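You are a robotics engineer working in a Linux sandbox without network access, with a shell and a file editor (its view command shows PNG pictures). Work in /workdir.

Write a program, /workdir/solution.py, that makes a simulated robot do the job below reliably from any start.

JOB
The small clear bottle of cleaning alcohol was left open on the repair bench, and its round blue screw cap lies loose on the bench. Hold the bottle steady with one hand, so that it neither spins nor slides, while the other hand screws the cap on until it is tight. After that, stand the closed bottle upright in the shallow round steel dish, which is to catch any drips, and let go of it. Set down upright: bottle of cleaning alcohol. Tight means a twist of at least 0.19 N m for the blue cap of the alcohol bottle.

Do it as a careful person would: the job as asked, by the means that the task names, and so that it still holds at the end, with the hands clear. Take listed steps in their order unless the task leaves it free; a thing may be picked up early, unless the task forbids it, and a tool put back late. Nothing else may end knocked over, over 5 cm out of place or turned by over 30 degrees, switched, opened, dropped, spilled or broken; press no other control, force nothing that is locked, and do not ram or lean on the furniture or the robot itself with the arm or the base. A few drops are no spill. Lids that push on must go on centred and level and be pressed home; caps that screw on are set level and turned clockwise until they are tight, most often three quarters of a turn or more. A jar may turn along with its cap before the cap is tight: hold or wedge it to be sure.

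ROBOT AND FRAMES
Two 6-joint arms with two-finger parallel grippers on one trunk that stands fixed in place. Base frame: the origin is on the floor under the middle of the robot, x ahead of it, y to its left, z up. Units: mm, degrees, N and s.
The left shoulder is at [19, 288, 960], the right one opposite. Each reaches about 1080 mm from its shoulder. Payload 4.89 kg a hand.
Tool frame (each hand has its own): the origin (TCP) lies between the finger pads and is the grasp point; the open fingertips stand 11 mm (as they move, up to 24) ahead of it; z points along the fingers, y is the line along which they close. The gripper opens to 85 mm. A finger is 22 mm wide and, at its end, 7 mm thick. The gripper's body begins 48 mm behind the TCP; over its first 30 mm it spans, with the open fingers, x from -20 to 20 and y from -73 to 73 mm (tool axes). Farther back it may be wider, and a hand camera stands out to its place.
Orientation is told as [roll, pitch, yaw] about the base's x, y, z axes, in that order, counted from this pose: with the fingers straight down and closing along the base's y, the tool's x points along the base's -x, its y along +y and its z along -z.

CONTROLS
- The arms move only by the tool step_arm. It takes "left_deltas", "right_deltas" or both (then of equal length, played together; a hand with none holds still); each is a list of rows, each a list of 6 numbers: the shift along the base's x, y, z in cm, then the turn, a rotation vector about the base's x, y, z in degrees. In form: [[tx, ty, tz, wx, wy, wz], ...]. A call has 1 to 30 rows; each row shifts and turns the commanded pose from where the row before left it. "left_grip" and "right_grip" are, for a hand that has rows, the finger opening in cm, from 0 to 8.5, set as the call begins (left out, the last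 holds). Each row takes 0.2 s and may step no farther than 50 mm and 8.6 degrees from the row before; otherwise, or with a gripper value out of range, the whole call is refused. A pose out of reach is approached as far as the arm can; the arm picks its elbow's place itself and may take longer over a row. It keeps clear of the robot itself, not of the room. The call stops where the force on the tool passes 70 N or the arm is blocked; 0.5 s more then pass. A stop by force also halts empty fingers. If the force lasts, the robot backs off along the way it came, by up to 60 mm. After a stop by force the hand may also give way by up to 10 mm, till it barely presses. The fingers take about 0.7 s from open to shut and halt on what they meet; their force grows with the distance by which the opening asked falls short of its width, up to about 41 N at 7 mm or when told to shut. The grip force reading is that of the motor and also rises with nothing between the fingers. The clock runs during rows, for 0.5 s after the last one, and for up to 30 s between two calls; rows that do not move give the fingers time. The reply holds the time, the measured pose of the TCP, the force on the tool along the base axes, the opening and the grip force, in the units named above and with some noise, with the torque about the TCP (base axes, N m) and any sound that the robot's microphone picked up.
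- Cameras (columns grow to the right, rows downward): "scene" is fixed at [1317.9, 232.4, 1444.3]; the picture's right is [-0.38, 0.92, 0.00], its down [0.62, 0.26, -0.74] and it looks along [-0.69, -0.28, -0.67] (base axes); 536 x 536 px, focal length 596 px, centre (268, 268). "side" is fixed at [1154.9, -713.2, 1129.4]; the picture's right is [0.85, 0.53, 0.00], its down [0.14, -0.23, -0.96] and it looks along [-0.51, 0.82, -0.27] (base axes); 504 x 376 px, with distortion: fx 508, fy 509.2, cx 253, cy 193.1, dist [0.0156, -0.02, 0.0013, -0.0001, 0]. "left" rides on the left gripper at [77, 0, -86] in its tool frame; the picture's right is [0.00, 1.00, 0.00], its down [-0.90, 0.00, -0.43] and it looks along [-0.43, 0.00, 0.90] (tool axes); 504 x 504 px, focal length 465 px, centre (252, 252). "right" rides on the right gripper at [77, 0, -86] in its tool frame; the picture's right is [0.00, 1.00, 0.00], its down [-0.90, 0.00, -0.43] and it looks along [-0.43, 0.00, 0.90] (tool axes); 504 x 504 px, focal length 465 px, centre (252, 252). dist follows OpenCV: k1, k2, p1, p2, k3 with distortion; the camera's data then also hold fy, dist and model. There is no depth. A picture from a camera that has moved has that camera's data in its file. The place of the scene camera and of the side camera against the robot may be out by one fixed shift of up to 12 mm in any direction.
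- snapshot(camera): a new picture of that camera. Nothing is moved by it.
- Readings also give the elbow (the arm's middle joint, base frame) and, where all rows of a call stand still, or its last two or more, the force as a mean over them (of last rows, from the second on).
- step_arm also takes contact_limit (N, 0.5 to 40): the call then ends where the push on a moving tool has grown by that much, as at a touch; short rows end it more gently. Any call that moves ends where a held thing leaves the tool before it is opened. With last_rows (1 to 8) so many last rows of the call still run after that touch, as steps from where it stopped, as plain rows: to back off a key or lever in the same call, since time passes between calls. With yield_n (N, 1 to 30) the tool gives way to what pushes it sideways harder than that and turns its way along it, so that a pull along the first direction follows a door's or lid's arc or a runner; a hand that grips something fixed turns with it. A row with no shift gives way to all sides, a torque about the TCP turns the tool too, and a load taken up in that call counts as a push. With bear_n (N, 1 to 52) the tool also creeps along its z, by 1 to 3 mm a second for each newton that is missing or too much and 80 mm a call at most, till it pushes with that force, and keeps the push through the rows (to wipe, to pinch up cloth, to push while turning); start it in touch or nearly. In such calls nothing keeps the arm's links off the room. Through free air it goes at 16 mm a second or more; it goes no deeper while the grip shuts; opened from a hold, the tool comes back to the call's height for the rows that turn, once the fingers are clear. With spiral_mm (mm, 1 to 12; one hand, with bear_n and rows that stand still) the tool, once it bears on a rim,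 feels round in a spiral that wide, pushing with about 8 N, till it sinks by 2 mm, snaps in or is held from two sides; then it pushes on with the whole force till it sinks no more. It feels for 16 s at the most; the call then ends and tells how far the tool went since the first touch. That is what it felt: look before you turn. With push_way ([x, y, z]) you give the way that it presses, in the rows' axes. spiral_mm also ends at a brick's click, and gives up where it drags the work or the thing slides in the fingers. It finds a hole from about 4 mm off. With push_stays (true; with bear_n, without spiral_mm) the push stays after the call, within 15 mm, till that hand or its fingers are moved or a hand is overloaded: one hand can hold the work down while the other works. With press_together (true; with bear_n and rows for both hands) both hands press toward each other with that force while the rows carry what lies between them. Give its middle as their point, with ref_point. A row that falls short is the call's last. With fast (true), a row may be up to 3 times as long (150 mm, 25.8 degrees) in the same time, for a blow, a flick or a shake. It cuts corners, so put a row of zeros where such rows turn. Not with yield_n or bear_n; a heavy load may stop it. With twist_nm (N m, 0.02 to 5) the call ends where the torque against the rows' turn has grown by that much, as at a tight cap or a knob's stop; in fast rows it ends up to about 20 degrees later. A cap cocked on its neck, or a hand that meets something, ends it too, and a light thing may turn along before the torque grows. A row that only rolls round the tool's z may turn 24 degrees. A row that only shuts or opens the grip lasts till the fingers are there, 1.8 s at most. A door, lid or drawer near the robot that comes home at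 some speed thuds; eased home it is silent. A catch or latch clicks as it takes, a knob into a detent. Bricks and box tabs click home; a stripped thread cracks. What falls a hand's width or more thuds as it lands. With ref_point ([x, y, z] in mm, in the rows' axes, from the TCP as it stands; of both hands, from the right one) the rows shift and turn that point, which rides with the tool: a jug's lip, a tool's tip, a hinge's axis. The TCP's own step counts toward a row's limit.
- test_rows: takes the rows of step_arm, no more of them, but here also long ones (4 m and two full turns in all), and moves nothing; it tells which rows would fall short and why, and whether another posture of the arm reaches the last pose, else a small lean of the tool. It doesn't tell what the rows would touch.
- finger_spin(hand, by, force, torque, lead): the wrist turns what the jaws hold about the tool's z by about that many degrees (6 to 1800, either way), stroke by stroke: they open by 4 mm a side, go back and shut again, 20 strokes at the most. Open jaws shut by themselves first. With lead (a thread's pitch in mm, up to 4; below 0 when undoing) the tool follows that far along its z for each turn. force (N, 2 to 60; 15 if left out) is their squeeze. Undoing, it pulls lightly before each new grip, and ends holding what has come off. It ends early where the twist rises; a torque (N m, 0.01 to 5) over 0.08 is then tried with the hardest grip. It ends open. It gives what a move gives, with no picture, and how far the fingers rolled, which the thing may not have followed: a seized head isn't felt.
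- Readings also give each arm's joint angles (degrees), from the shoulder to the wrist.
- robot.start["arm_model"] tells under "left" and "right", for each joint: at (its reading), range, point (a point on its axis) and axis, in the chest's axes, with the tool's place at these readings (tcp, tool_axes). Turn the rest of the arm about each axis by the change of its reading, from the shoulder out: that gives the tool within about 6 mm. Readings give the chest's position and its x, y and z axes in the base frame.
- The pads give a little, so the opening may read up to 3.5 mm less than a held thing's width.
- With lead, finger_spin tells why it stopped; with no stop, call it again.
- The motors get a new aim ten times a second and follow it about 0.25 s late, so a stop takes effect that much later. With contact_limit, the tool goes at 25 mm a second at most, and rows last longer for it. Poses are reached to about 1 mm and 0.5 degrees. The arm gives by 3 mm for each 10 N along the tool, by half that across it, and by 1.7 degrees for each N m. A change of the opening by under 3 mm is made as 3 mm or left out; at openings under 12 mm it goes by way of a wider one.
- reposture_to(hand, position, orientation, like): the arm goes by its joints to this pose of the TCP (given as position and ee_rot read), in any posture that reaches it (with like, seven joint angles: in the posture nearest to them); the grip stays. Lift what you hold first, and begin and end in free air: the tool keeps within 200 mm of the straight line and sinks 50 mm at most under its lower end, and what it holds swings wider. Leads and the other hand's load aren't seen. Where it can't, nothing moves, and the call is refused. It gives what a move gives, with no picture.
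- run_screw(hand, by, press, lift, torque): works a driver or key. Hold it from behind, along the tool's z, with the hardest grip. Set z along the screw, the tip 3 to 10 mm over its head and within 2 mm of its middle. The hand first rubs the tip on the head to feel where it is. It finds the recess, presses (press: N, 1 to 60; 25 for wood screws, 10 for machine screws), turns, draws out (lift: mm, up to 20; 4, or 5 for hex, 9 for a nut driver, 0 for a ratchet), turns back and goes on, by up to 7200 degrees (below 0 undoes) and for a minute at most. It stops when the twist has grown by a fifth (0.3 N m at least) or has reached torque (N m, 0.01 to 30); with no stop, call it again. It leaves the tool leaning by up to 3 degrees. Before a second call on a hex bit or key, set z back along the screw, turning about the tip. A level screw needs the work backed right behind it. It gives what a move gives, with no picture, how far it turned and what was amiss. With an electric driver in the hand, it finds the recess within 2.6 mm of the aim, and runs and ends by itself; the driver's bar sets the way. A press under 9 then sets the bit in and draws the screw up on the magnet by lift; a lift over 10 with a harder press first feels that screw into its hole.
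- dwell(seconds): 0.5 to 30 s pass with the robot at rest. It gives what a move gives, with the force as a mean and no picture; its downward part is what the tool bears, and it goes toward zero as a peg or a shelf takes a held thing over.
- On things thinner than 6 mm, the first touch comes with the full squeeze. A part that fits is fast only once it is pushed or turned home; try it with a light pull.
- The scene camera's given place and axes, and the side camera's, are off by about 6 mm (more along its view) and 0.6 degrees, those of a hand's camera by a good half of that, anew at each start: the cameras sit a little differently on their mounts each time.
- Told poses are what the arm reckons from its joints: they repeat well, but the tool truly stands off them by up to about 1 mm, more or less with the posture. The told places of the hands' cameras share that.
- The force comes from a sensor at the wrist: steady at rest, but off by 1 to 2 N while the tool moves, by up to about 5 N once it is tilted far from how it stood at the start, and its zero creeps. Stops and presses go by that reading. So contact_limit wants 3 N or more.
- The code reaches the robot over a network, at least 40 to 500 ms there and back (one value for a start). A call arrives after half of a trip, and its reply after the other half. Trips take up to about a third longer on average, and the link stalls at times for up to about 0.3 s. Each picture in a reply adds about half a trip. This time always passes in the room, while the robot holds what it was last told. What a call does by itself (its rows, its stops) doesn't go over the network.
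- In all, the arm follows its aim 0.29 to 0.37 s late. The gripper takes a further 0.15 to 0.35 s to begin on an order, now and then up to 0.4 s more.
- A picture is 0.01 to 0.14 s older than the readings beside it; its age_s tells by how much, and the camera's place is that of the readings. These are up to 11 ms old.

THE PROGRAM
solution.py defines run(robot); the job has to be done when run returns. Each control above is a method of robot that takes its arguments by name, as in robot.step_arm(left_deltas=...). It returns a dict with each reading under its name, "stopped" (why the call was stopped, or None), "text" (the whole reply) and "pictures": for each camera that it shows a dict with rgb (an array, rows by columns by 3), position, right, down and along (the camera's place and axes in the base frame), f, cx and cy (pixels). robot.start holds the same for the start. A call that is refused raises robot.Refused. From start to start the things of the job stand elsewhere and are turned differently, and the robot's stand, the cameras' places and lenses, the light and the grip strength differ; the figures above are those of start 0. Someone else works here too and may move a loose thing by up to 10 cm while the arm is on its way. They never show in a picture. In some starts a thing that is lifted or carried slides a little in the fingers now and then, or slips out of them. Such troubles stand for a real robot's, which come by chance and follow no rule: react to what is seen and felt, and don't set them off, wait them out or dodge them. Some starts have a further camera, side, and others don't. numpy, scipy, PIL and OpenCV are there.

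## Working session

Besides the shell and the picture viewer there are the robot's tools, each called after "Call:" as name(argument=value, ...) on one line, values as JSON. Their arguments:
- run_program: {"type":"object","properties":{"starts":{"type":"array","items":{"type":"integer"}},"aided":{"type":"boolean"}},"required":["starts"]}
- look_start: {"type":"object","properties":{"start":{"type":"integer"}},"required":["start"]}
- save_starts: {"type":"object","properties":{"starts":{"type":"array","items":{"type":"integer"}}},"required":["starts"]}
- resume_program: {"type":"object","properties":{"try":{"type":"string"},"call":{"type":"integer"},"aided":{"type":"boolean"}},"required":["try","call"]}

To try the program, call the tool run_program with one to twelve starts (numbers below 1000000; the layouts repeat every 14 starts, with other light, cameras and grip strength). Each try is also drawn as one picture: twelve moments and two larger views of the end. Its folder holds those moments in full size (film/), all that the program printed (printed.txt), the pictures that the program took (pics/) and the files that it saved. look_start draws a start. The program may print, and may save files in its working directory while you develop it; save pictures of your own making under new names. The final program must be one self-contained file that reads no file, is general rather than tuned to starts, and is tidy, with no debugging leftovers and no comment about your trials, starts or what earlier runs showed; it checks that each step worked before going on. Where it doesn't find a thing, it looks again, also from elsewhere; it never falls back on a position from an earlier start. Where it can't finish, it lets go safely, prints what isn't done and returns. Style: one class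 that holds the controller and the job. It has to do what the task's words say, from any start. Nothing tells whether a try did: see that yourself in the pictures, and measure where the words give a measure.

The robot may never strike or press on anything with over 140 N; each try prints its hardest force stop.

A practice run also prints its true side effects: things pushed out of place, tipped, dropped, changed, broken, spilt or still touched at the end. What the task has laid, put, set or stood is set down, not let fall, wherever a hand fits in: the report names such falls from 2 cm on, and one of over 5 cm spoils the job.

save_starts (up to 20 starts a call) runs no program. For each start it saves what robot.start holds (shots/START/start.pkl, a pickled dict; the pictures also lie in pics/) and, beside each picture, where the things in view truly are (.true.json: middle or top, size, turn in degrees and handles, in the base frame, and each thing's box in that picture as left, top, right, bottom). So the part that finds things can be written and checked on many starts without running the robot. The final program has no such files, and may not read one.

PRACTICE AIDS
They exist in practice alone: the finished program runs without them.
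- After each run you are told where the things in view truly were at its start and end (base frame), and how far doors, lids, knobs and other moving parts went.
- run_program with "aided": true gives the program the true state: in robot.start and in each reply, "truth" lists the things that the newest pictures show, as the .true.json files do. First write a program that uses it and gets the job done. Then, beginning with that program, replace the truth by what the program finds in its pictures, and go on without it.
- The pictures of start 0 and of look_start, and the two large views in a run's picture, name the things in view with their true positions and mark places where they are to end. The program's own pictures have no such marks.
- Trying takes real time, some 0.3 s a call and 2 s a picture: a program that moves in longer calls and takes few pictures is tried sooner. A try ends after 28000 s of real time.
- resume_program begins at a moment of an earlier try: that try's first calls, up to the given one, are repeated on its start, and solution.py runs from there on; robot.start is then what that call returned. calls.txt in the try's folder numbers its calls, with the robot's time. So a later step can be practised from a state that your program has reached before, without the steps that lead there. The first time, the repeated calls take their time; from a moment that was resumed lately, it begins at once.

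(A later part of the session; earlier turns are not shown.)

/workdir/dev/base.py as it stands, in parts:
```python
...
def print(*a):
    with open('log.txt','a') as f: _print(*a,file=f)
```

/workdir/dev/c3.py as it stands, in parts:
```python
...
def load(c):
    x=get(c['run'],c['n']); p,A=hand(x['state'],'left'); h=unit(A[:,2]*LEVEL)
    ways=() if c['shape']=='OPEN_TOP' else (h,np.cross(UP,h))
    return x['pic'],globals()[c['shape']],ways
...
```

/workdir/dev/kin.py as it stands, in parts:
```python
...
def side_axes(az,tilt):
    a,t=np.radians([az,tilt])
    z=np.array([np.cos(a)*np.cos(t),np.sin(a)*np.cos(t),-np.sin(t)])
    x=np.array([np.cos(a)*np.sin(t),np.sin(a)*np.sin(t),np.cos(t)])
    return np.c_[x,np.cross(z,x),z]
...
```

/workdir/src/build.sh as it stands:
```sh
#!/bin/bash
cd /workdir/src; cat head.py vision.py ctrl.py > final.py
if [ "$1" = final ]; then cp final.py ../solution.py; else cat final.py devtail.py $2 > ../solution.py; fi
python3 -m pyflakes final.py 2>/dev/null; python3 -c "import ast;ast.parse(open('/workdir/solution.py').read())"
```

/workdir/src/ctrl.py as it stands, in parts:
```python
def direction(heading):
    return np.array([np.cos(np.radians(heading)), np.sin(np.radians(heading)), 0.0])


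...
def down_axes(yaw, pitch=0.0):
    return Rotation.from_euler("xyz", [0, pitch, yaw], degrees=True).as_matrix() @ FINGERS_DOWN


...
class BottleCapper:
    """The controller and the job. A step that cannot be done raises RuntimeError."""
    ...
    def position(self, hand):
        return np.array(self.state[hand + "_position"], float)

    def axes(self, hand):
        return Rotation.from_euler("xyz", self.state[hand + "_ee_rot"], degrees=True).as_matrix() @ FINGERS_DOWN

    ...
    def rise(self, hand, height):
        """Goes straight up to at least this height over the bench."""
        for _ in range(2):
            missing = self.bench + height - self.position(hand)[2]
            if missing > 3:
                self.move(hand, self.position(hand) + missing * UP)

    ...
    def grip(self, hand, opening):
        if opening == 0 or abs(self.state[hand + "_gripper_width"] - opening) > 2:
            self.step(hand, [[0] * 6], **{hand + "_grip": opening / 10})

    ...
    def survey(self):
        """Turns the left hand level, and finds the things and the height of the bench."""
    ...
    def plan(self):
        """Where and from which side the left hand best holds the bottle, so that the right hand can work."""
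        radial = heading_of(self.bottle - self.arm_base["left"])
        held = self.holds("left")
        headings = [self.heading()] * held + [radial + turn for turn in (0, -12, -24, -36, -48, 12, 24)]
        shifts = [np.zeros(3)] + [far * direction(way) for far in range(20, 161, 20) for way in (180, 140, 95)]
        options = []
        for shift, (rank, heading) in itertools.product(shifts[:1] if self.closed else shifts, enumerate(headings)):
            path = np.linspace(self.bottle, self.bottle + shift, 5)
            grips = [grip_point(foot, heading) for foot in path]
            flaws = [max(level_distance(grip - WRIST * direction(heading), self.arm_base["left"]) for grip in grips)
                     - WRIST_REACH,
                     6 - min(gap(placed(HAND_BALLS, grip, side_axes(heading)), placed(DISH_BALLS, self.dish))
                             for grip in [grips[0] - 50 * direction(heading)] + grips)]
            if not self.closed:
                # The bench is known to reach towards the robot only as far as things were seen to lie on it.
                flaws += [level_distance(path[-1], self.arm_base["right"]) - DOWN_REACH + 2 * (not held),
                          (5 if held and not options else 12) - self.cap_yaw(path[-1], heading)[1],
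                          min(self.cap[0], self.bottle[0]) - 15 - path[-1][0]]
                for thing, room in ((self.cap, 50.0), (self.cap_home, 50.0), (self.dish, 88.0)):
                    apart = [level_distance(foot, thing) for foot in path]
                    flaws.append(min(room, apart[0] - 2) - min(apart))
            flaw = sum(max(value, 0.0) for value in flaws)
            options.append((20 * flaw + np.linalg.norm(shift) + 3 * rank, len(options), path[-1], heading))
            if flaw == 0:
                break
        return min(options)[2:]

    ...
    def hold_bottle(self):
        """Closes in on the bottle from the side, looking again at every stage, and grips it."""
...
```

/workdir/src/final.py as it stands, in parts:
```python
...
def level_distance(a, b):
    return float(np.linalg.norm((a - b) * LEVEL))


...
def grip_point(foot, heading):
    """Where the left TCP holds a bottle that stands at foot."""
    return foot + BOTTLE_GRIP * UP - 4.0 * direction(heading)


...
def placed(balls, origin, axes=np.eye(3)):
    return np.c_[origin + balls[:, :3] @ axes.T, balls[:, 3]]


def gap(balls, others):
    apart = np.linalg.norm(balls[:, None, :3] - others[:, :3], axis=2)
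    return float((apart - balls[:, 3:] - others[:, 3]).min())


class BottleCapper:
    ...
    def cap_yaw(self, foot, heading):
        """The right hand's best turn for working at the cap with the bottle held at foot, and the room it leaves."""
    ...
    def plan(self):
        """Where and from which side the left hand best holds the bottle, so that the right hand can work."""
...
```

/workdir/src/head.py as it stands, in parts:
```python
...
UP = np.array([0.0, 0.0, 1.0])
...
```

Call:
run_program(starts=[0,1,2,3,5,6,8,10,11,13], aided=true)

```text
start 0: the program ran to its end; ended at 205 s after 134 calls; force stops 0; side effects: none; picture: runs/018_start0/film.png
truly, at the start (base frame, mm): bottle of cleaning alcohol middle [828.0, -79.0, 810.0], turned 68.0 degrees; steel screw dish middle [992.0, 13.0, 772.0], turned 59.0 degrees; white cotton wipe middle [644.0, -243.0, 760.0], its own corners [[608.0, -204.0, 760.0], [609.0, -275.0, 760.0], [679.0, -282.0, 760.0], [678.0, -211.0, 760.0]], 100% lying open; blue cap of the alcohol bottle middle [760.0, -130.0, 766.0], turned -90.0 degrees
truly, at the end (base frame, mm): bottle of cleaning alcohol middle [993.0, 11.0, 814.0], turned 79.0 degrees; steel screw dish middle [992.0, 13.0, 772.0], turned 59.0 degrees; blue cap of the alcohol bottle middle [993.0, 11.0, 860.0], turned 79.0 degrees; brown power board middle [900.0, -230.0, 773.0], turned -82.0 degrees; white diffuser plate middle [1025.0, 305.0, 761.0], turned 0.0 degrees; small drawer marked FEET middle [1188.0, -190.0, 967.0], slid to 0.0 (shut 0.0, open 110.0); small drawer marked RESISTORS middle [1188.0, -78.0, 967.0], slid to 0.0 (shut 0.0, open 110.0); glass rinsing cup middle [1070.0, -230.0, 785.0], turned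 -90.0 degrees; brown capacitor middle [1172.0, -78.0, 853.0], turned 0.0 degrees; small drawer marked LENSES middle [1188.0, -190.0, 911.0], slid to 0.0 (shut 0.0, open 110.0); small drawer marked FUSES middle [1188.0, -78.0, 911.0], slid to 0.0 (shut 0.0, open 110.0); small drawer marked CAPS 400V middle [1188.0, -78.0, 855.0], slid to 0.0 (shut 0.0, open 110.0); small drawer marked SCREWS middle [1188.0, -78.0, 799.0], slid to 0.0 (shut 0.0, open 110.0); small drawer marked SALVAGE middle [1188.0, -302.0, 967.0], slid to 0.0 (shut 0.0, open 110.0); small drawer marked SPACERS middle [1188.0, -190.0, 855.0], slid to 0.0 (shut 0.0, open 110.0); small drawer marked CELLS middle [1188.0, -302.0, 911.0], slid to 0.0 (shut 0.0, open 110.0)
truly, parts that move: small drawer marked SCREWS slides from 0 (shut) to 110 (open) mm: 0 at the start, 0 to 0 on the way, 0 at the end; small drawer marked CAPS 400V slides from 0 (shut) to 110 (open) mm: 0 at the start, 0 to 0 on the way, 0 at the end; small drawer marked RESISTORS slides from 0 (shut) to 110 (open) mm: 0 at the start, 0 to 0 on the way, 0 at the end; small drawer marked CLIPS slides from 0 (shut) to 110 (open) mm: 0 at the start, 0 to 0 on the way, 0 at the end; small drawer marked SPACERS slides from 0 (shut) to 110 (open) mm: 0 at the start, 0 to 0 on the way, 0 at the end; small drawer marked LENSES slides from 0 (shut) to 110 (open) mm: 0 at the start, 0 to 0 on the way, 0 at the end; small drawer marked FEET slides from 0 (shut) to 110 (open) mm: 0 at the start, 0 to 0 on the way, 0 at the end; small drawer marked CAPS 35V slides from 0 (shut) to 110 (open) mm: 0 at the start, 0 to 0 on the way, 0 at the end
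Done: the cap is tight and the bottle stands in the dish.

start 1: the program ran to its end; ended at 155 s after 89 calls; force stops 0; side effects: none; picture: runs/018_start1/film.png
truly, at the start (base frame, mm): bottle of cleaning alcohol middle [723.0, -55.0, 810.0], turned 10.0 degrees; steel screw dish middle [957.0, -70.0, 772.0], turned 68.0 degrees; white cotton wipe middle [644.0, -243.0, 760.0], its own corners [[608.0, -204.0, 760.0], [609.0, -275.0, 760.0], [680.0, -282.0, 760.0], [678.0, -211.0, 760.0]], 100% lying open; blue cap of the alcohol bottle middle [670.0, -162.0, 766.0], turned -90.0 degrees; brown power board middle [810.0, -262.0, 773.0], turned -82.0 degrees
truly, at the end (base frame, mm): bottle of cleaning alcohol middle [958.0, -69.0, 814.0], turned 42.0 degrees; steel screw dish middle [957.0, -70.0, 772.0], turned 68.0 degrees; blue cap of the alcohol bottle middle [958.0, -69.0, 860.0], turned 40.0 degrees; brown power board middle [810.0, -262.0, 773.0], turned -82.0 degrees; glass rinsing cup middle [980.0, -262.0, 785.0], turned -90.0 degrees; white cotton wipe middle [644.0, -243.0, 760.0], its own corners [[608.0, -204.0, 760.0], [609.0, -275.0, 760.0], [680.0, -282.0, 760.0], [678.0, -211.0, 760.0]], 100% lying open; white diffuser plate middle [935.0, 273.0, 761.0], turned 0.0 degrees; small drawer marked CAPS 400V middle [1188.0, -78.0, 855.0], slid to 0.0 (shut 0.0, open 110.0); small drawer marked SCREWS middle [1188.0, -78.0, 799.0], slid to 0.0 (shut 0.0, open 110.0); small drawer marked SPACERS middle [1188.0, -190.0, 855.0], slid to 0.0 (shut 0.0, open 110.0); small drawer marked CLIPS middle [1188.0, -190.0, 799.0], slid to 0.0 (shut 0.0, open 110.0); small parts cabinet middle [1195.0, -190.0, 884.0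], turned -90.0 degrees; small drawer marked SALVAGE middle [1188.0, -302.0, 967.0], slid to 0.0 (shut 0.0, open 110.0)
truly, parts that move: small drawer marked SALVAGE slides from 0 (shut) to 110 (open) mm: 0 at the start, 0 to 0 on the way, 0 at the end; small drawer marked CAPS 400V slides from 0 (shut) to 110 (open) mm: 0 at the start, 0 to 0 on the way, 0 at the end; small drawer marked SCREWS slides from 0 (shut) to 110 (open) mm: 0 at the start, 0 to 0 on the way, 0 at the end; small drawer marked SPACERS slides from 0 (shut) to 110 (open) mm: 0 at the start, 0 to 0 on the way, 0 at the end; small drawer marked CLIPS slides from 0 (shut) to 110 (open) mm: 0 at the start, 0 to 0 on the way, 0 at the end; small drawer marked DUDS slides from 0 (shut) to 110 (open) mm: 0 at the start, 0 to 0 on the way, 0 at the end; small drawer marked CAPS 35V slides from 0 (shut) to 110 (open) mm: 0 at the start, 0 to 0 on the way, 0 at the end; small drawer marked CELLS slides from 0 (shut) to 110 (open) mm: 0 at the start, 0 to 0 on the way, 0 at the end
Done: the cap is tight and the bottle stands in the dish.

start 2: the program ran to its end; ended at 176 s after 109 calls; force stops 0; side effects: none; picture: runs/018_start2/film.png
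truly, at the start (base frame, mm): bottle of cleaning alcohol middle [920.0, -41.0, 810.0], turned 40.0 degrees; steel screw dish middle [1020.0, 83.0, 772.0], turned -23.0 degrees; white cotton wipe middle [644.0, -193.0, 760.0], its own corners [[608.0, -154.0, 760.0], [609.0, -225.0, 760.0], [679.0, -232.0, 760.0], [678.0, -161.0, 760.0]], 100% lying open; blue cap of the alcohol bottle middle [756.0, -80.0, 766.0], turned -90.0 degrees; brown power board middle [896.0, -180.0, 773.0], turned -82.0 degrees; white diffuser plate middle [1021.0, 355.0, 761.0], turned 0.0 degrees
truly, at the end (base frame, mm): bottle of cleaning alcohol middle [1023.0, 86.0, 814.0], turned 73.0 degrees; steel screw dish middle [1020.0, 83.0, 772.0], turned -23.0 degrees; blue cap of the alcohol bottle middle [1023.0, 86.0, 860.0], turned 121.0 degrees; white diffuser plate middle [1021.0, 355.0, 761.0], turned 0.0 degrees; brown power board middle [896.0, -180.0, 773.0], turned -82.0 degrees; small drawer marked CAPS 400V middle [1188.0, -28.0, 855.0], slid to 0.0 (shut 0.0, open 110.0); small drawer marked SCREWS middle [1188.0, -28.0, 799.0], slid to 0.0 (shut 0.0, open 110.0); small drawer marked FUSES middle [1188.0, -28.0, 911.0], slid to 0.0 (shut 0.0, open 110.0); glass rinsing cup middle [1066.0, -180.0, 785.0], turned -90.0 degrees; white cotton wipe middle [644.0, -193.0, 760.0], its own corners [[608.0, -154.0, 760.0], [609.0, -225.0, 760.0], [679.0, -232.0, 760.0], [678.0, -161.0, 760.0]], 100% lying open; small drawer marked CLIPS middle [1188.0, -140.0, 799.0], slid to 0.0 (shut 0.0, open 110.0); small parts cabinet middle [1195.0, -140.0, 884.0], turned -90.0 degrees
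truly, parts that move: small drawer marked FUSES slides from 0 (shut) to 110 (open) mm: 0 at the start, 0 to 0 on the way, 0 at the end; small drawer marked CAPS 400V slides from 0 (shut) to 110 (open) mm: 0 at the start, 0 to 0 on the way, 0 at the end; small drawer marked SCREWS slides from 0 (shut) to 110 (open) mm: 0 at the start, 0 to 0 on the way, 0 at the end; small drawer marked LENSES slides from 0 (shut) to 110 (open) mm: 0 at the start, 0 to 0 on the way, 0 at the end; small drawer marked SPACERS slides from 0 (shut) to 110 (open) mm: 0 at the start, 0 to 0 on the way, 0 at the end; small drawer marked CLIPS slides from 0 (shut) to 110 (open) mm: 0 at the start, 0 to 0 on the way, 0 at the end; small drawer marked DUDS slides from 0 (shut) to 110 (open) mm: 0 at the start, 0 to 0 on the way, 0 at the end; small drawer marked CAPS 35V slides from 0 (shut) to 110 (open) mm: 0 at the start, 0 to 0 on the way, 0 at the end
Done: the cap is tight and the bottle stands in the dish.

start 3: the program ran to its end; ended at 222 s after 122 calls; force stops 0; side effects: none; picture: runs/018_start3/film.png
truly, at the start (base frame, mm): bottle of cleaning alcohol middle [737.0, 147.0, 810.0], turned -65.0 degrees; steel screw dish middle [940.0, 76.0, 772.0], turned -22.0 degrees; blue cap of the alcohol bottle middle [670.0, -42.0, 766.0], turned -90.0 degrees; white cotton wipe middle [644.0, -193.0, 760.0], its own corners [[608.0, -154.0, 760.0], [609.0, -225.0, 760.0], [679.0, -232.0, 760.0], [678.0, -161.0, 760.0]], 100% lying open; white diffuser plate middle [935.0, 393.0, 761.0], turned 0.0 degrees; brown power board middle [810.0, -142.0, 773.0], turned -82.0 degrees
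truly, at the end (base frame, mm): bottle of cleaning alcohol middle [942.0, 78.0, 814.0], turned -72.0 degrees; steel screw dish middle [940.0, 76.0, 772.0], turned -22.0 degrees; blue cap of the alcohol bottle middle [942.0, 78.0, 860.0], turned -3.0 degrees; brown power board middle [810.0, -142.0, 773.0], turned -82.0 degrees; glass rinsing cup middle [980.0, -142.0, 785.0], turned -90.0 degrees; white diffuser plate middle [935.0, 393.0, 761.0], turned 0.0 degrees; white cotton wipe middle [644.0, -193.0, 760.0], its own corners [[608.0, -154.0, 760.0], [609.0, -225.0, 760.0], [679.0, -232.0, 760.0], [678.0, -161.0, 760.0]], 100% lying open; small drawer marked FUSES middle [1188.0, -28.0, 911.0], slid to 0.0 (shut 0.0, open 110.0); small drawer marked LENSES middle [1188.0, -140.0, 911.0], slid to 0.0 (shut 0.0, open 110.0); small drawer marked CAPS 400V middle [1188.0, -28.0, 855.0], slid to 0.0 (shut 0.0, open 110.0); small drawer marked SCREWS middle [1188.0, -28.0, 799.0], slid to 0.0 (shut 0.0, open 110.0); small drawer marked SPACERS middle [1188.0, -140.0, 855.0], slid to 0.0 (shut 0.0, open 110.0); small parts cabinet middle [1195.0, -140.0, 884.0], turned -90.0 degrees; small drawer marked CLIPS middle [1188.0, -140.0, 799.0], slid to 0.0 (shut 0.0, open 110.0)
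truly, parts that move: top drawer of the chest slides from 0 (shut) to 380 (open) mm: 0 at the start, 0 to 0 on the way, 0 at the end; small drawer marked FUSES slides from 0 (shut) to 110 (open) mm: 0 at the start, 0 to 0 on the way, 0 at the end; small drawer marked SPACERS slides from 0 (shut) to 110 (open) mm: 0 at the start, 0 to 0 on the way, 0 at the end; small drawer marked LENSES slides from 0 (shut) to 110 (open) mm: 0 at the start, 0 to 0 on the way, 0 at the end; small drawer marked CELLS slides from 0 (shut) to 110 (open) mm: 0 at the start, 0 to 0 on the way, 0 at the end; small drawer marked CAPS 400V slides from 0 (shut) to 110 (open) mm: 0 at the start, 0 to 0 on the way, 0 at the end; small drawer marked SCREWS slides from 0 (shut) to 110 (open) mm: 0 at the start, 0 to 0 on the way, 0 at the end; small drawer marked CLIPS slides from 0 (shut) to 110 (open) mm: 0 at the start, 0 to 0 on the way, 0 at the end
Done: the cap is tight and the bottle stands in the dish.

start 5: the program ran to its end; ended at 164 s after 96 calls; force stops 0; side effects: none; picture: runs/018_start5/film.png
truly, at the start (base frame, mm): bottle of cleaning alcohol middle [688.0, 134.0, 810.0], turned -85.0 degrees; steel screw dish middle [875.0, 107.0, 772.0], turned 17.0 degrees; white cotton wipe middle [644.0, -143.0, 760.0], its own corners [[608.0, -104.0, 760.0], [609.0, -175.0, 760.0], [679.0, -182.0, 760.0], [678.0, -111.0, 760.0]], 100% lying open; blue cap of the alcohol bottle middle [670.0, 2.0, 766.0], turned -90.0 degrees; brown power board middle [810.0, -98.0, 773.0], turned -82.0 degrees; white diffuser plate middle [935.0, 437.0, 761.0], turned 0.0 degrees
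truly, at the end (base frame, mm): bottle of cleaning alcohol middle [876.0, 106.0, 814.0], turned -82.0 degrees; steel screw dish middle [875.0, 107.0, 772.0], turned 17.0 degrees; blue cap of the alcohol bottle middle [875.0, 106.0, 860.0], turned 4.0 degrees; brown power board middle [810.0, -98.0, 773.0], turned -82.0 degrees; glass rinsing cup middle [980.0, -98.0, 785.0], turned -90.0 degrees; white cotton wipe middle [644.0, -143.0, 760.0], its own corners [[608.0, -104.0, 760.0], [609.0, -175.0, 760.0], [679.0, -182.0, 760.0], [678.0, -111.0, 760.0]], 100% lying open; white diffuser plate middle [935.0, 437.0, 761.0], turned 0.0 degrees; small drawer marked CAPS 400V middle [1188.0, 22.0, 855.0], slid to 0.0 (shut 0.0, open 110.0); small drawer marked SPACERS middle [1188.0, -90.0, 855.0], slid to 0.0 (shut 0.0, open 110.0)
truly, parts that move: small drawer marked CAPS 400V slides from 0 (shut) to 110 (open) mm: 0 at the start, 0 to 0 on the way, 0 at the end; small drawer marked SPACERS slides from 0 (shut) to 110 (open) mm: 0 at the start, 0 to 0 on the way, 0 at the end; small drawer marked SCREWS slides from 0 (shut) to 110 (open) mm: 0 at the start, 0 to 0 on the way, 0 at the end; small drawer marked CLIPS slides from 0 (shut) to 110 (open) mm: 0 at the start, 0 to 0 on the way, 0 at the end; small drawer marked DUDS slides from 0 (shut) to 110 (open) mm: 0 at the start, 0 to 0 on the way, 0 at the end; small drawer marked CAPS 35V slides from 0 (shut) to 110 (open) mm: 0 at the start, 0 to 0 on the way, 0 at the end
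Done: the cap is tight and the bottle stands in the dish.

start 6: the program ran to its end; ended at 136 s after 102 calls; force stops 0; side effects: none; picture: runs/018_start6/film.png
truly, at the start (base frame, mm): bottle of cleaning alcohol middle [716.0, 16.0, 810.0], turned -157.0 degrees; steel screw dish middle [930.0, 19.0, 772.0], turned 72.0 degrees; white cotton wipe middle [644.0, -193.0, 760.0], its own corners [[608.0, -154.0, 760.0], [609.0, -225.0, 760.0], [680.0, -232.0, 760.0], [678.0, -161.0, 760.0]], 100% lying open; blue cap of the alcohol bottle middle [638.0, -80.0, 766.0], turned -90.0 degrees; brown power board middle [778.0, -180.0, 773.0], turned -82.0 degrees
truly, at the end (base frame, mm): bottle of cleaning alcohol middle [932.0, 22.0, 814.0], turned -151.0 degrees; steel screw dish middle [930.0, 19.0, 772.0], turned 72.0 degrees; blue cap of the alcohol bottle middle [932.0, 22.0, 860.0], turned 50.0 degrees; brown power board middle [778.0, -180.0, 773.0], turned -82.0 degrees; glass rinsing cup middle [948.0, -180.0, 785.0], turned -90.0 degrees; white cotton wipe middle [644.0, -193.0, 760.0], its own corners [[608.0, -154.0, 760.0], [609.0, -225.0, 760.0], [680.0, -232.0, 760.0], [678.0, -161.0, 760.0]], 100% lying open; white diffuser plate middle [903.0, 355.0, 761.0], turned 0.0 degrees; small drawer marked CAPS 400V middle [1188.0, -28.0, 855.0], slid to 0.0 (shut 0.0, open 110.0); small drawer marked SCREWS middle [1188.0, -28.0, 799.0], slid to 0.0 (shut 0.0, open 110.0); small drawer marked FUSES middle [1188.0, -28.0, 911.0], slid to 0.0 (shut 0.0, open 110.0); small drawer marked SPACERS middle [1188.0, -140.0, 855.0], slid to 0.0 (shut 0.0, open 110.0); small drawer marked CLIPS middle [1188.0, -140.0, 799.0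], slid to 0.0 (shut 0.0, open 110.0); small parts cabinet middle [1195.0, -140.0, 884.0], turned -90.0 degrees
truly, parts that move: small drawer marked CAPS 400V slides from 0 (shut) to 110 (open) mm: 0 at the start, 0 to 0 on the way, 0 at the end; small drawer marked SCREWS slides from 0 (shut) to 110 (open) mm: 0 at the start, 0 to 0 on the way, 0 at the end; small drawer marked SPACERS slides from 0 (shut) to 110 (open) mm: 0 at the start, 0 to 0 on the way, 0 at the end; small drawer marked CLIPS slides from 0 (shut) to 110 (open) mm: 0 at the start, 0 to 0 on the way, 0 at the end; small drawer marked DUDS slides from 0 (shut) to 110 (open) mm: 0 at the start, 0 to 0 on the way, 0 at the end; small drawer marked CAPS 35V slides from 0 (shut) to 110 (open) mm: 0 at the start, 0 to 0 on the way, 0 at the end; small drawer marked FUSES slides from 0 (shut) to 110 (open) mm: 0 at the start, 0 to 0 on the way, 0 at the end
Done: the cap is tight and the bottle stands in the dish.

start 8: the program ran to its end; ended at 133 s after 97 calls; force stops 0; side effects: none; picture: runs/018_start8/film.png
truly, at the start (base frame, mm): bottle of cleaning alcohol middle [718.0, 94.0, 810.0], turned -72.0 degrees; steel screw dish middle [836.0, 53.0, 772.0], turned 79.0 degrees; white cotton wipe middle [644.0, -243.0, 760.0], its own corners [[608.0, -204.0, 760.0], [609.0, -275.0, 760.0], [679.0, -282.0, 760.0], [678.0, -211.0, 760.0]], 100% lying open; blue cap of the alcohol bottle middle [670.0, -75.0, 766.0], turned -90.0 degrees; brown power board middle [810.0, -175.0, 773.0], turned -82.0 degrees
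truly, at the end (base frame, mm): bottle of cleaning alcohol middle [840.0, 51.0, 814.0], turned -76.0 degrees; steel screw dish middle [836.0, 53.0, 772.0], turned 79.0 degrees; blue cap of the alcohol bottle middle [840.0, 51.0, 860.0], turned 5.0 degrees; brown power board middle [810.0, -175.0, 773.0], turned -82.0 degrees; white diffuser plate middle [935.0, 360.0, 761.0], turned 0.0 degrees; glass rinsing cup middle [980.0, -175.0, 785.0], turned -90.0 degrees; white cotton wipe middle [644.0, -243.0, 760.0], its own corners [[608.0, -204.0, 760.0], [609.0, -275.0, 760.0], [679.0, -282.0, 760.0], [678.0, -211.0, 760.0]], 100% lying open
truly, parts that move: top drawer of the chest slides from 0 (shut) to 380 (open) mm: 0 at the start, 0 to 0 on the way, 0 at the end; small drawer marked CAPS 400V slides from 0 (shut) to 110 (open) mm: 0 at the start, 0 to 0 on the way, 0 at the end; small drawer marked SCREWS slides from 0 (shut) to 110 (open) mm: 0 at the start, 0 to 0 on the way, 0 at the end; small drawer marked SPACERS slides from 0 (shut) to 110 (open) mm: 0 at the start, 0 to 0 on the way, 0 at the end; small drawer marked CLIPS slides from 0 (shut) to 110 (open) mm: 0 at the start, 0 to 0 on the way, 0 at the end
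Done: the cap is tight and the bottle stands in the dish.

start 10: the program ran to its end; ended at 152 s after 87 calls; force stops 0; side effects: none; picture: runs/018_start10/film.png
truly, at the start (base frame, mm): bottle of cleaning alcohol middle [785.0, 50.0, 810.0], turned -160.0 degrees; steel screw dish middle [918.0, -51.0, 772.0], turned 32.0 degrees; white cotton wipe middle [644.0, -243.0, 760.0], its own corners [[608.0, -204.0, 760.0], [609.0, -275.0, 760.0], [679.0, -282.0, 760.0], [678.0, -211.0, 760.0]], 100% lying open; blue cap of the alcohol bottle middle [712.0, -130.0, 766.0], turned -90.0 degrees; brown power board middle [852.0, -230.0, 773.0], turned -82.0 degrees; white diffuser plate middle [977.0, 305.0, 761.0], turned 0.0 degrees
truly, at the end (base frame, mm): bottle of cleaning alcohol middle [916.0, -48.0, 814.0], turned -161.0 degrees; steel screw dish middle [918.0, -51.0, 772.0], turned 32.0 degrees; blue cap of the alcohol bottle middle [916.0, -48.0, 860.0], turned 11.0 degrees; brown power board middle [852.0, -230.0, 773.0], turned -82.0 degrees; glass rinsing cup middle [1022.0, -230.0, 785.0], turned -90.0 degrees; small drawer marked FEET middle [1188.0, -190.0, 967.0], slid to 0.0 (shut 0.0, open 110.0); white cotton wipe middle [644.0, -243.0, 760.0], its own corners [[608.0, -204.0, 760.0], [609.0, -275.0, 760.0], [679.0, -282.0, 760.0], [678.0, -211.0, 760.0]], 100% lying open; small drawer marked RESISTORS middle [1188.0, -78.0, 967.0], slid to 0.0 (shut 0.0, open 110.0); small drawer marked LENSES middle [1188.0, -190.0, 911.0], slid to 0.0 (shut 0.0, open 110.0); small drawer marked FUSES middle [1188.0, -78.0, 911.0], slid to 0.0 (shut 0.0, open 110.0); small drawer marked SALVAGE middle [1188.0, -302.0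, 967.0], slid to 0.0 (shut 0.0, open 110.0); white diffuser plate middle [977.0, 305.0, 761.0], turned 0.0 degrees; brown capacitor middle [1172.0, -78.0, 853.0], turned 0.0 degrees; small drawer marked SPACERS middle [1188.0, -190.0, 855.0], slid to 0.0 (shut 0.0, open 110.0); small drawer marked CELLS middle [1188.0, -302.0, 911.0], slid to 0.0 (shut 0.0, open 110.0); small drawer marked CAPS 400V middle [1188.0, -78.0, 855.0], slid to 0.0 (shut 0.0, open 110.0)
truly, parts that move: small drawer marked SCREWS slides from 0 (shut) to 110 (open) mm: 0 at the start, 0 to 0 on the way, 0 at the end; small drawer marked CAPS 400V slides from 0 (shut) to 110 (open) mm: 0 at the start, 0 to 0 on the way, 0 at the end; small drawer marked FUSES slides from 0 (shut) to 110 (open) mm: 0 at the start, 0 to 0 on the way, 0 at the end; small drawer marked FEET slides from 0 (shut) to 110 (open) mm: 0 at the start, 0 to 0 on the way, 0 at the end; small drawer marked LENSES slides from 0 (shut) to 110 (open) mm: 0 at the start, 0 to 0 on the way, 0 at the end; small drawer marked RESISTORS slides from 0 (shut) to 110 (open) mm: 0 at the start, 0 to 0 on the way, 0 at the end; small drawer marked SPACERS slides from 0 (shut) to 110 (open) mm: 0 at the start, 0 to 0 on the way, 0 at the end; small drawer marked CLIPS slides from 0 (shut) to 110 (open) mm: 0 at the start, 0 to 0 on the way, 0 at the end
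Done: the cap is tight and the bottle stands in the dish.

start 11: the program ran to its end; ended at 178 s after 100 calls; force stops 0; side effects: none; picture: runs/018_start11/film.png
truly, at the start (base frame, mm): bottle of cleaning alcohol middle [835.0, 65.0, 810.0], turned 71.0 degrees; steel screw dish middle [965.0, 25.0, 772.0], turned 88.0 degrees; white cotton wipe middle [694.0, -193.0, 760.0], its own corners [[658.0, -154.0, 760.0], [659.0, -225.0, 760.0], [729.0, -232.0, 760.0], [728.0, -161.0, 760.0]], 100% lying open; blue cap of the alcohol bottle middle [761.0, -80.0, 766.0], turned -90.0 degrees
truly, at the end (base frame, mm): bottle of cleaning alcohol middle [967.0, 28.0, 814.0], turned 73.0 degrees; steel screw dish middle [965.0, 25.0, 772.0], turned 88.0 degrees; blue cap of the alcohol bottle middle [967.0, 28.0, 860.0], turned 2.0 degrees; brown power board middle [901.0, -180.0, 773.0], turned -82.0 degrees; glass rinsing cup middle [1071.0, -180.0, 785.0], turned -90.0 degrees; white cotton wipe middle [694.0, -193.0, 760.0], its own corners [[658.0, -154.0, 760.0], [659.0, -225.0, 760.0], [729.0, -232.0, 760.0], [728.0, -161.0, 760.0]], 100% lying open; white diffuser plate middle [1026.0, 355.0, 761.0], turned 0.0 degrees; small drawer marked SALVAGE middle [1238.0, -252.0, 967.0], slid to 0.0 (shut 0.0, open 110.0); small drawer marked LENSES middle [1238.0, -140.0, 911.0], slid to 0.0 (shut 0.0, open 110.0); small drawer marked CELLS middle [1238.0, -252.0, 911.0], slid to 0.0 (shut 0.0, open 110.0); small drawer marked SPACERS middle [1238.0, -140.0, 855.0], slid to 0.0 (shut 0.0, open 110.0); small drawer marked FUSES middle [1238.0, -28.0, 911.0], slid to 0.0 (shut 0.0, open 110.0); small drawer marked DUDS middle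 [1238.0, -252.0, 855.0], slid to 0.0 (shut 0.0, open 110.0); small parts cabinet middle [1245.0, -140.0, 884.0], turned -90.0 degrees; brown capacitor middle [1222.0, -28.0, 853.0], turned 0.0 degrees; small drawer marked CAPS 400V middle [1238.0, -28.0, 855.0], slid to 0.0 (shut 0.0, open 110.0)
truly, parts that move: small drawer marked SCREWS slides from 0 (shut) to 110 (open) mm: 0 at the start, 0 to 0 on the way, 0 at the end; small drawer marked CAPS 400V slides from 0 (shut) to 110 (open) mm: 0 at the start, 0 to 0 on the way, 0 at the end; small drawer marked SALVAGE slides from 0 (shut) to 110 (open) mm: 0 at the start, 0 to 0 on the way, 0 at the end; small drawer marked LENSES slides from 0 (shut) to 110 (open) mm: 0 at the start, 0 to 0 on the way, 0 at the end; small drawer marked CELLS slides from 0 (shut) to 110 (open) mm: 0 at the start, 0 to 0 on the way, 0 at the end; small drawer marked SPACERS slides from 0 (shut) to 110 (open) mm: 0 at the start, 0 to 0 on the way, 0 at the end; small drawer marked DUDS slides from 0 (shut) to 110 (open) mm: 0 at the start, 0 to 0 on the way, 0 at the end; small drawer marked CLIPS slides from 0 (shut) to 110 (open) mm: 0 at the start, 0 to 0 on the way, 0 at the end
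Done: the cap is tight and the bottle stands in the dish.

start 13: the program ran to its end; ended at 144 s after 96 calls; force stops 0; side effects: none; picture: runs/018_start13/film.png
truly, at the start (base frame, mm): bottle of cleaning alcohol middle [675.0, 24.0, 810.0], turned 25.0 degrees; steel screw dish middle [869.0, 48.0, 772.0], turned 68.0 degrees; white cotton wipe middle [644.0, -193.0, 760.0], its own corners [[608.0, -154.0, 760.0], [609.0, -225.0, 760.0], [679.0, -232.0, 760.0], [678.0, -161.0, 760.0]], 100% lying open; white diffuser plate middle [911.0, 355.0, 761.0], turned 0.0 degrees; brown power board middle [786.0, -180.0, 773.0], turned -82.0 degrees; blue cap of the alcohol bottle middle [646.0, -80.0, 766.0], turned -90.0 degrees
truly, at the end (base frame, mm): bottle of cleaning alcohol middle [871.0, 52.0, 814.0], turned 33.0 degrees; steel screw dish middle [869.0, 48.0, 772.0], turned 68.0 degrees; blue cap of the alcohol bottle middle [871.0, 52.0, 860.0], turned 41.0 degrees; brown power board middle [786.0, -180.0, 773.0], turned -82.0 degrees; glass rinsing cup middle [956.0, -180.0, 785.0], turned -90.0 degrees; white diffuser plate middle [911.0, 355.0, 761.0], turned 0.0 degrees; white cotton wipe middle [644.0, -193.0, 760.0], its own corners [[608.0, -154.0, 760.0], [609.0, -225.0, 760.0], [679.0, -232.0, 760.0], [678.0, -161.0, 760.0]], 100% lying open; small drawer marked DUDS middle [1188.0, -252.0, 855.0], slid to 0.0 (shut 0.0, open 110.0); small drawer marked SPACERS middle [1188.0, -140.0, 855.0], slid to 0.0 (shut 0.0, open 110.0)
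truly, parts that move: small drawer marked SPACERS slides from 0 (shut) to 110 (open) mm: 0 at the start, 0 to 0 on the way, 0 at the end; small drawer marked DUDS slides from 0 (shut) to 110 (open) mm: 0 at the start, 0 to 0 on the way, 0 at the end; small drawer marked CAPS 400V slides from 0 (shut) to 110 (open) mm: 0 at the start, 0 to 0 on the way, 0 at the end; small drawer marked SCREWS slides from 0 (shut) to 110 (open) mm: 0 at the start, 0 to 0 on the way, 0 at the end; small drawer marked CLIPS slides from 0 (shut) to 110 (open) mm: 0 at the start, 0 to 0 on the way, 0 at the end; small drawer marked CAPS 35V slides from 0 (shut) to 110 (open) mm: 0 at the start, 0 to 0 on the way, 0 at the end
Done: the cap is tight and the bottle stands in the dish.
```

```bash
cd /workdir/src; cat > inj6.py <<'E'


def run(robot):
    j = BottleCapper(robot)
    j.survey(); j.hold_bottle()
    j.grip('left', 85); j.rise('left', 160)
    base = j.arm_base['left']
    for radial in (-14, -27):
      for dip in (11, 22):
        for off in (0, -10, 10, 20):
          res = []
          for z in (58, 89):
            lo, hi = 1000, 1110
            for _ in range(5):
                far = (lo + hi) / 2
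                goal = base + far * direction(radial) + (j.bench + z) * UP
                shift = goal - j.position('left')
                turn = Rotation.from_matrix(side_axes(radial + off, dip) @ j.axes('left').T).as_rotvec(degrees=True)
                r = robot.test_rows(left_deltas=[[float(v) for v in np.r_[shift / 10, turn] / 12]] * 12)
                t = r['text']
                if far == 1055 and off == 0 and dip == 11 and radial == -14: print(t[:500])
                if 'short' in t.lower() and 'no row' not in t.lower(): hi = far
                else: lo = far
            res.append(round(lo))
          print(radial, dip, off, res)
E
./build.sh dev inj6.py; cat ../dev/kin.py | head -40
```

```text
import numpy as np, pickle
from scipy.spatial.transform import Rotation as R
from scipy.optimize import least_squares
def fk(m,q,full=False):
    Rm=np.eye(3); t=np.zeros(3); pts=[]
    for i in range(7):
        p=np.array(m['point'][i]); a=np.array(m['axis'][i])
        pts.append(Rm@p+t+[0,0,960])
        if not a.any(): continue
        r=R.from_rotvec(np.radians(q[i]-m['at'][i])*a/np.linalg.norm(a)).as_matrix()
        t=Rm@(p-r@p)+t; Rm=Rm@r
    P=Rm@np.array(m['tcp'])+t+[0,0,960]; A=Rm@np.array(m['tool_axes']).T
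    return (P,A,pts) if full else (P,A)
def side_axes(az,tilt):
    a,t=np.radians([az,tilt])
    z=np.array([np.cos(a)*np.cos(t),np.sin(a)*np.cos(t),-np.sin(t)])
    x=np.array([np.cos(a)*np.sin(t),np.sin(a)*np.sin(t),np.cos(t)])
    return np.c_[x,np.cross(z,x),z]
def ik(m,P,A,seed):
    idx=[0,1,3,4,5,6]
    def f(v):
        q=np.zeros(7); q[idx]=v; p,a=fk(m,q)
        return np.r_[p-P,300*R.from_matrix(a@A.T).as_rotvec()]
    lo=np.array(m['range'])[idx,0]; hi=np.array(m['range'])[idx,1]
    r=least_squares(f,np.array(seed,float)[idx],bounds=(lo,hi))
    q=np.zeros(7); q[idx]=r.x
    return q,np.linalg.norm(r.fun)
if __name__=='__main__':
    import json,glob
    np.set_printoptions(precision=0,suppress=True,linewidth=200)
    for i in range(14):
        s=pickle.load(open(f'shots/{i}/start.pkl','rb')); d={}
        for f in glob.glob(f'shots/{i}/pics/*.true.json'):
            for o in json.load(open(f))['things']: d[o['name']]=np.array(o['centre'])
        b=d['bottle of cleaning alcohol']; di=d['steel screw dish']; c=d['blue cap of the alcohol bottle']
        m=s['arm_model']['left']
        out=[]
        for p in (b,di):
            az=np.degrees(np.arctan2(p[1]-420,p[0]-60))
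            best=min((ik(m,np.r_[p[:2],808],side_axes(az,13),[20,50,0,80,28,-90,q6]) for q6 in (-150,0,150)),key=lambda r:r[1])
```

Call:
run_program(starts=[1], aided=true)

```text
start 1: the program ran to its end; ended at 88 s after 178 calls; force stops 0; side effects: none; picture: runs/019_start1/film.png
truly, at the start (base frame, mm): bottle of cleaning alcohol middle [723.0, -55.0, 810.0], turned 10.0 degrees; steel screw dish middle [957.0, -70.0, 772.0], turned 68.0 degrees; white cotton wipe middle [644.0, -243.0, 760.0], its own corners [[608.0, -204.0, 760.0], [609.0, -275.0, 760.0], [680.0, -282.0, 760.0], [678.0, -211.0, 760.0]], 100% lying open; blue cap of the alcohol bottle middle [670.0, -162.0, 766.0], turned -90.0 degrees; brown power board middle [810.0, -262.0, 773.0], turned -82.0 degrees
truly, at the end (base frame, mm): bottle of cleaning alcohol middle [723.0, -55.0, 810.0], turned 11.0 degrees; steel screw dish middle [957.0, -70.0, 772.0], turned 68.0 degrees; blue cap of the alcohol bottle middle [670.0, -162.0, 766.0], turned -90.0 degrees; white cotton wipe middle [644.0, -243.0, 760.0], its own corners [[608.0, -204.0, 760.0], [609.0, -275.0, 760.0], [680.0, -282.0, 760.0], [678.0, -211.0, 760.0]], 100% lying open; brown power board middle [810.0, -262.0, 773.0], turned -82.0 degrees; glass rinsing cup middle [980.0, -262.0, 785.0], turned -90.0 degrees; white diffuser plate middle [935.0, 273.0, 761.0], turned 0.0 degrees
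left hand would fall short: row 12 (row 12: joint 3 at its end (1 is at the shoulder); short by 13.0 mm and 1.0 degrees; no clear posture reaches the last pose from here)
left hand would fall short: row 12 (row 12: joint 3 at its end (1 is at the shoulder); short by 13.0 mm and 1.0 degrees; no clear posture reaches the last pose from here)
-14 11 0 [1045, 1045]
-14 11 -10 [1041, 1041]
-14 11 10 [1041, 1041]
-14 11 20 [1028, 1028]
-14 22 0 [1014, 1014]
-14 22 -10 [1007, 1007]
-14 22 10 [1010, 1010]
-14 22 20 [1000, 1000]
-27 11 0 [1048, 1048]
-27 11 -10 [1041, 1041]
-27 11 10 [1041, 1041]
-27 11 20 [1028, 1028]
-27 22 0 [1014, 1014]
-27 22 -10 [1010, 1007]
-27 22 10 [1010, 1010]
-27 22 20 [1000, 1000]
```

```bash
cd /workdir/dev; cat > fz.py <<'E'
import sys,numpy as np,importlib.util,time
spec=importlib.util.spec_from_file_location('f','/workdir/src/final.py'); F=importlib.util.module_from_spec(spec); spec.loader.exec_module(F)
from numpy.linalg import norm
class J(F.BottleCapper):
    def __init__(s,b,c,d):
        s.arm_base={'left':np.array([60.,420,0]),'right':np.array([60.,-420,0])}
        s.bench=760; s.bottle,s.cap,s.dish=(np.r_[p,760.] for p in (b,c,d)); s.cap_home=s.cap
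        s.cap_axis=F.UP; s.righting=False; s.bad_footing=[]; s.closed=False; s.h=None
    def holds(s,*a): return s.h is not None
    def heading(s): return s.h if s.h is not None else -28
def layout(rng):
    def disc(r):
        a=rng.uniform(0,6.283); return r*np.sqrt(rng.uniform())*np.array([np.cos(a),np.sin(a)])
    while True:
        w=np.array([rng.choice([594,644,644,694]),rng.choice([-243,-193,-143])])
        c=w+(np.array([rng.uniform(-10,125),113]) if rng.random()<.5 else np.array([26,rng.uniform(60,190)]))
        b=c+[70,105]+disc(120); d=c+[270,115]+disc(125)
        if norm(b-d)<105 or norm(b-c)<55 or b[0]<w[0]+20 or max(b[1],d[1]+30)>c[1]+200: continue
        if (b[0]>c[0]+45 and b[1]<c[1]+20) or d[1]<c[1]+45: continue
        if min(norm(d-[19,288]),norm(d-[19,-288]))>1030: continue
        return b,c,d
def sim(b,c,d):
    j=J(b,c,d); j.h=j.plan()[1]; log=[round(j.h)]
    first=F.gap(F.placed(F.HAND_BALLS,F.grip_point(j.bottle,j.h),F.side_axes(j.h)),F.placed(F.DISH_BALLS,j.dish))
    for _ in range(5):
        p,h=j.plan()
        if F.level_distance(p,j.bottle)<=1 and abs(h-j.h)<=1: break
        log.append(((p-j.bottle)[:2].round().tolist(),round(h))); j.bottle,j.h=p,h
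    reach=F.level_distance(j.bottle,j.arm_base['right']); room=j.cap_yaw(j.bottle,j.h)[1]
    wrist=F.level_distance(F.grip_point(j.bottle,j.h)-237*F.direction(j.h),j.arm_base['left'])
    return reach,room,first,wrist,log,j
if __name__=='__main__':
    rng=np.random.default_rng(int(sys.argv[1])); bad=sh=0; N=int(sys.argv[2]); t=time.time(); far=[]
    for i in range(N):
        b,c,d=layout(rng); reach,room,first,wrist,log,j=sim(b,c,d); sh+=len(log)>1
        if len(log)>1: far.append(norm(j.bottle[:2]-b))
        if reach>886 or room<3 or first<3 or len(log)>3:
            bad+=1
            if bad<=int(sys.argv[3]): print(b.round(),c.round(),d.round(),f'reach{reach:.0f} room{room:.0f} dishgap{first:.0f}',log)
    print('bad',bad,'shifted',sh,'of',N,'median/max shift',np.median(far).round(),max(far).round(),round(time.time()-t))
E
python3 fz.py 0 200 25
```

```text
[768. 215.] [720.  35.] [922. 120.] reach879 room100 dishgap107 [-16, ([-60.0, 0.0], -16), ([-20.0, 0.0], -16), ([-20.0, 0.0], -16)]
[774. 160.] [747. -30.] [984.  77.] reach884 room127 dishgap156 [-20, ([-40.0, 0.0], -20), ([-15.0, 13.0], -20), ([-15.0, 13.0], -20)]
[743. 224.] [720.  47.] [980. 150.] reach882 room100 dishgap177 [-16, ([-40.0, 0.0], -16), ([-20.0, 0.0], -16), ([-20.0, 0.0], -16)]
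[718. 238.] [670.  43.] [955. 146.] reach889 room98 dishgap183 [-15, ([-60.0, 0.0], -15)]
bad 4 shifted 47 of 200 median/max shift 40.0 140.0 37
```

```bash
cd /workdir/src; python3 - <<'E'
s=open('ctrl.py').read()
def rep(a,b):
    global s
    assert s.count(a)==1,(s.count(a),a)
    s=s.replace(a,b)
rep('for way in (180, 140, 95)]','for way in (180, 220, 140, 95)]')
rep('''                # The bench is known to reach towards the robot only as far as things were seen to lie on it.
''','''                # Towards the robot and to its right, the bench counts as free only up to the bottle and the cap.
''')
rep('''                          min(self.cap[0], self.bottle[0]) - 15 - path[-1][0]]
''','''                          *(np.minimum(self.cap_home + [0, 55, 0], self.bottle) - 15 - path[-1])[:2]]
''')
open('ctrl.py','w').write(s)
E
./build.sh dev; cd ../dev; python3 fz.py 0 200 25
cat > fz2.py <<'E'
from fz import *
import json,glob
from scipy.spatial.transform import Rotation as R
def pathgap(j):
    left=np.vstack([F.placed(F.HAND_BALLS,F.grip_point(j.bottle,j.h),F.side_axes(j.h)),F.placed(F.BOTTLE_BALLS,j.bottle)])
    yaw=j.cap_yaw(j.bottle,j.h)[0]; over=j.bottle+(100+24.5+22)*F.UP; lifted=np.r_[j.cap[:2],over[2]]
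    behind=(over-lifted)@F.direction(j.h); y2=j.h+180*(yaw>j.h+90)
    mid=lifted+(behind>=10)*behind*F.direction(j.h)
    g=lambda ps,ys:min(F.gap(F.placed(F.HAND_BALLS,p,F.down_axes(y)),left) for p,y in zip(np.linspace(*ps,20),np.linspace(*ys,20)))
    hov=np.r_[j.cap[:2],760+215]
    return [round(x) for x in (g((hov,hov),(25,yaw)),g((lifted,mid),(yaw,yaw)),g((mid,mid),(yaw,y2)),g((mid,over),(y2,y2)))],yaw,round(y2)
if __name__=='__main__':
  for s in range(14):
    T={}
    for f in glob.glob(f'/workdir/shots/{s}/pics/*.true.json'):
        for t in json.load(open(f))['things']: T[t['name'][:3]]=np.array(t['centre'][:2],float)
    r=sim(T['bot'],T['blu'],T['ste']); print(s,r[4],round(r[1]),*pathgap(r[5]),end=' | ')
  print()
  rng=np.random.default_rng(1); out=[]
  for i in range(200):
    b,c,d=layout(rng); r=sim(b,c,d); g=pathgap(r[5]); out.append((min(g[0]),g,(r[5].bottle[:2]-c).round(),r[4]))
  for o in sorted(out,key=lambda o:o[0])[:12]: print(o)
E
python3 fz2.py
```

```text
bad 0 shifted 47 of 200 median/max shift 40.0 120.0 27
0 [-45] 16 [68, 56, 45, 15] 70 135 | 1 [-36] 26 [108, 78, 75, 15] 130 144 | 2 [-52, ([-80.0, 0.0], -52)] 20 [71, 56, 50, 15] 60 128 | 3 [-22] 84 [165, 127, 127, 15] 160 158 | 4 [-29] 28 [101, 74, 76, 15] 120 151 | 5 [-24] 35 [124, 89, 89, 15] 160 156 | 6 [-32] 30 [94, 73, 69, 15] 110 148 | 7 [-22] 28 [85, 70, 67, 15] 110 158 | 8 [-26] 73 [152, 116, 115, 15] 150 154 | 9 [-62] 15 [78, 55, 40, 15] 60 118 | 10 [-27] 82 [163, 126, 126, 15] 150 153 | 11 [-25, ([-40.0, 0.0], -25)] 47 [131, 95, 95, 15] 160 155 | 12 [-30] 29 [120, 82, 82, 15] 150 150 | 13 [-33] 30 [106, 74, 67, 15] 120 147 | 
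(15, ([109, 74, 89, 15], 130, 150), array([129., 104.]), [-30])
(15, ([85, 46, 34, 15], 60, 100), array([59., 33.]), [-80])
(15, ([157, 119, 119, 15], 150, 148), array([ 44., 167.]), [-32])
(15, ([157, 122, 131, 15], 150, 152), array([127., 168.]), [-28])
(15, ([76, 48, 34, 15], 100, 148), array([18., 67.]), [-32])
(15, ([122, 84, 84, 15], 150, 148), array([ 87., 124.]), [-32])
(15, ([122, 87, 86, 15], 150, 154), array([ 47., 133.]), [-26])
(15, ([115, 78, 78, 15], 150, 146), array([ 57., 116.]), [-34])
(15, ([132, 96, 96, 15], 150, 151), array([ 47., 142.]), [-29])
(15, ([89, 55, 69, 15], 10, -28), array([155.,  63.]), [-28])
(15, ([76, 67, 62, 15], 100, 158), array([64., 90.]), [-22, ([-31.0, -26.0], -22)])
(15, ([120, 84, 92, 15], 160, 158), array([ 80., 139.]), [-22, ([-80.0, 0.0], -22)])
```

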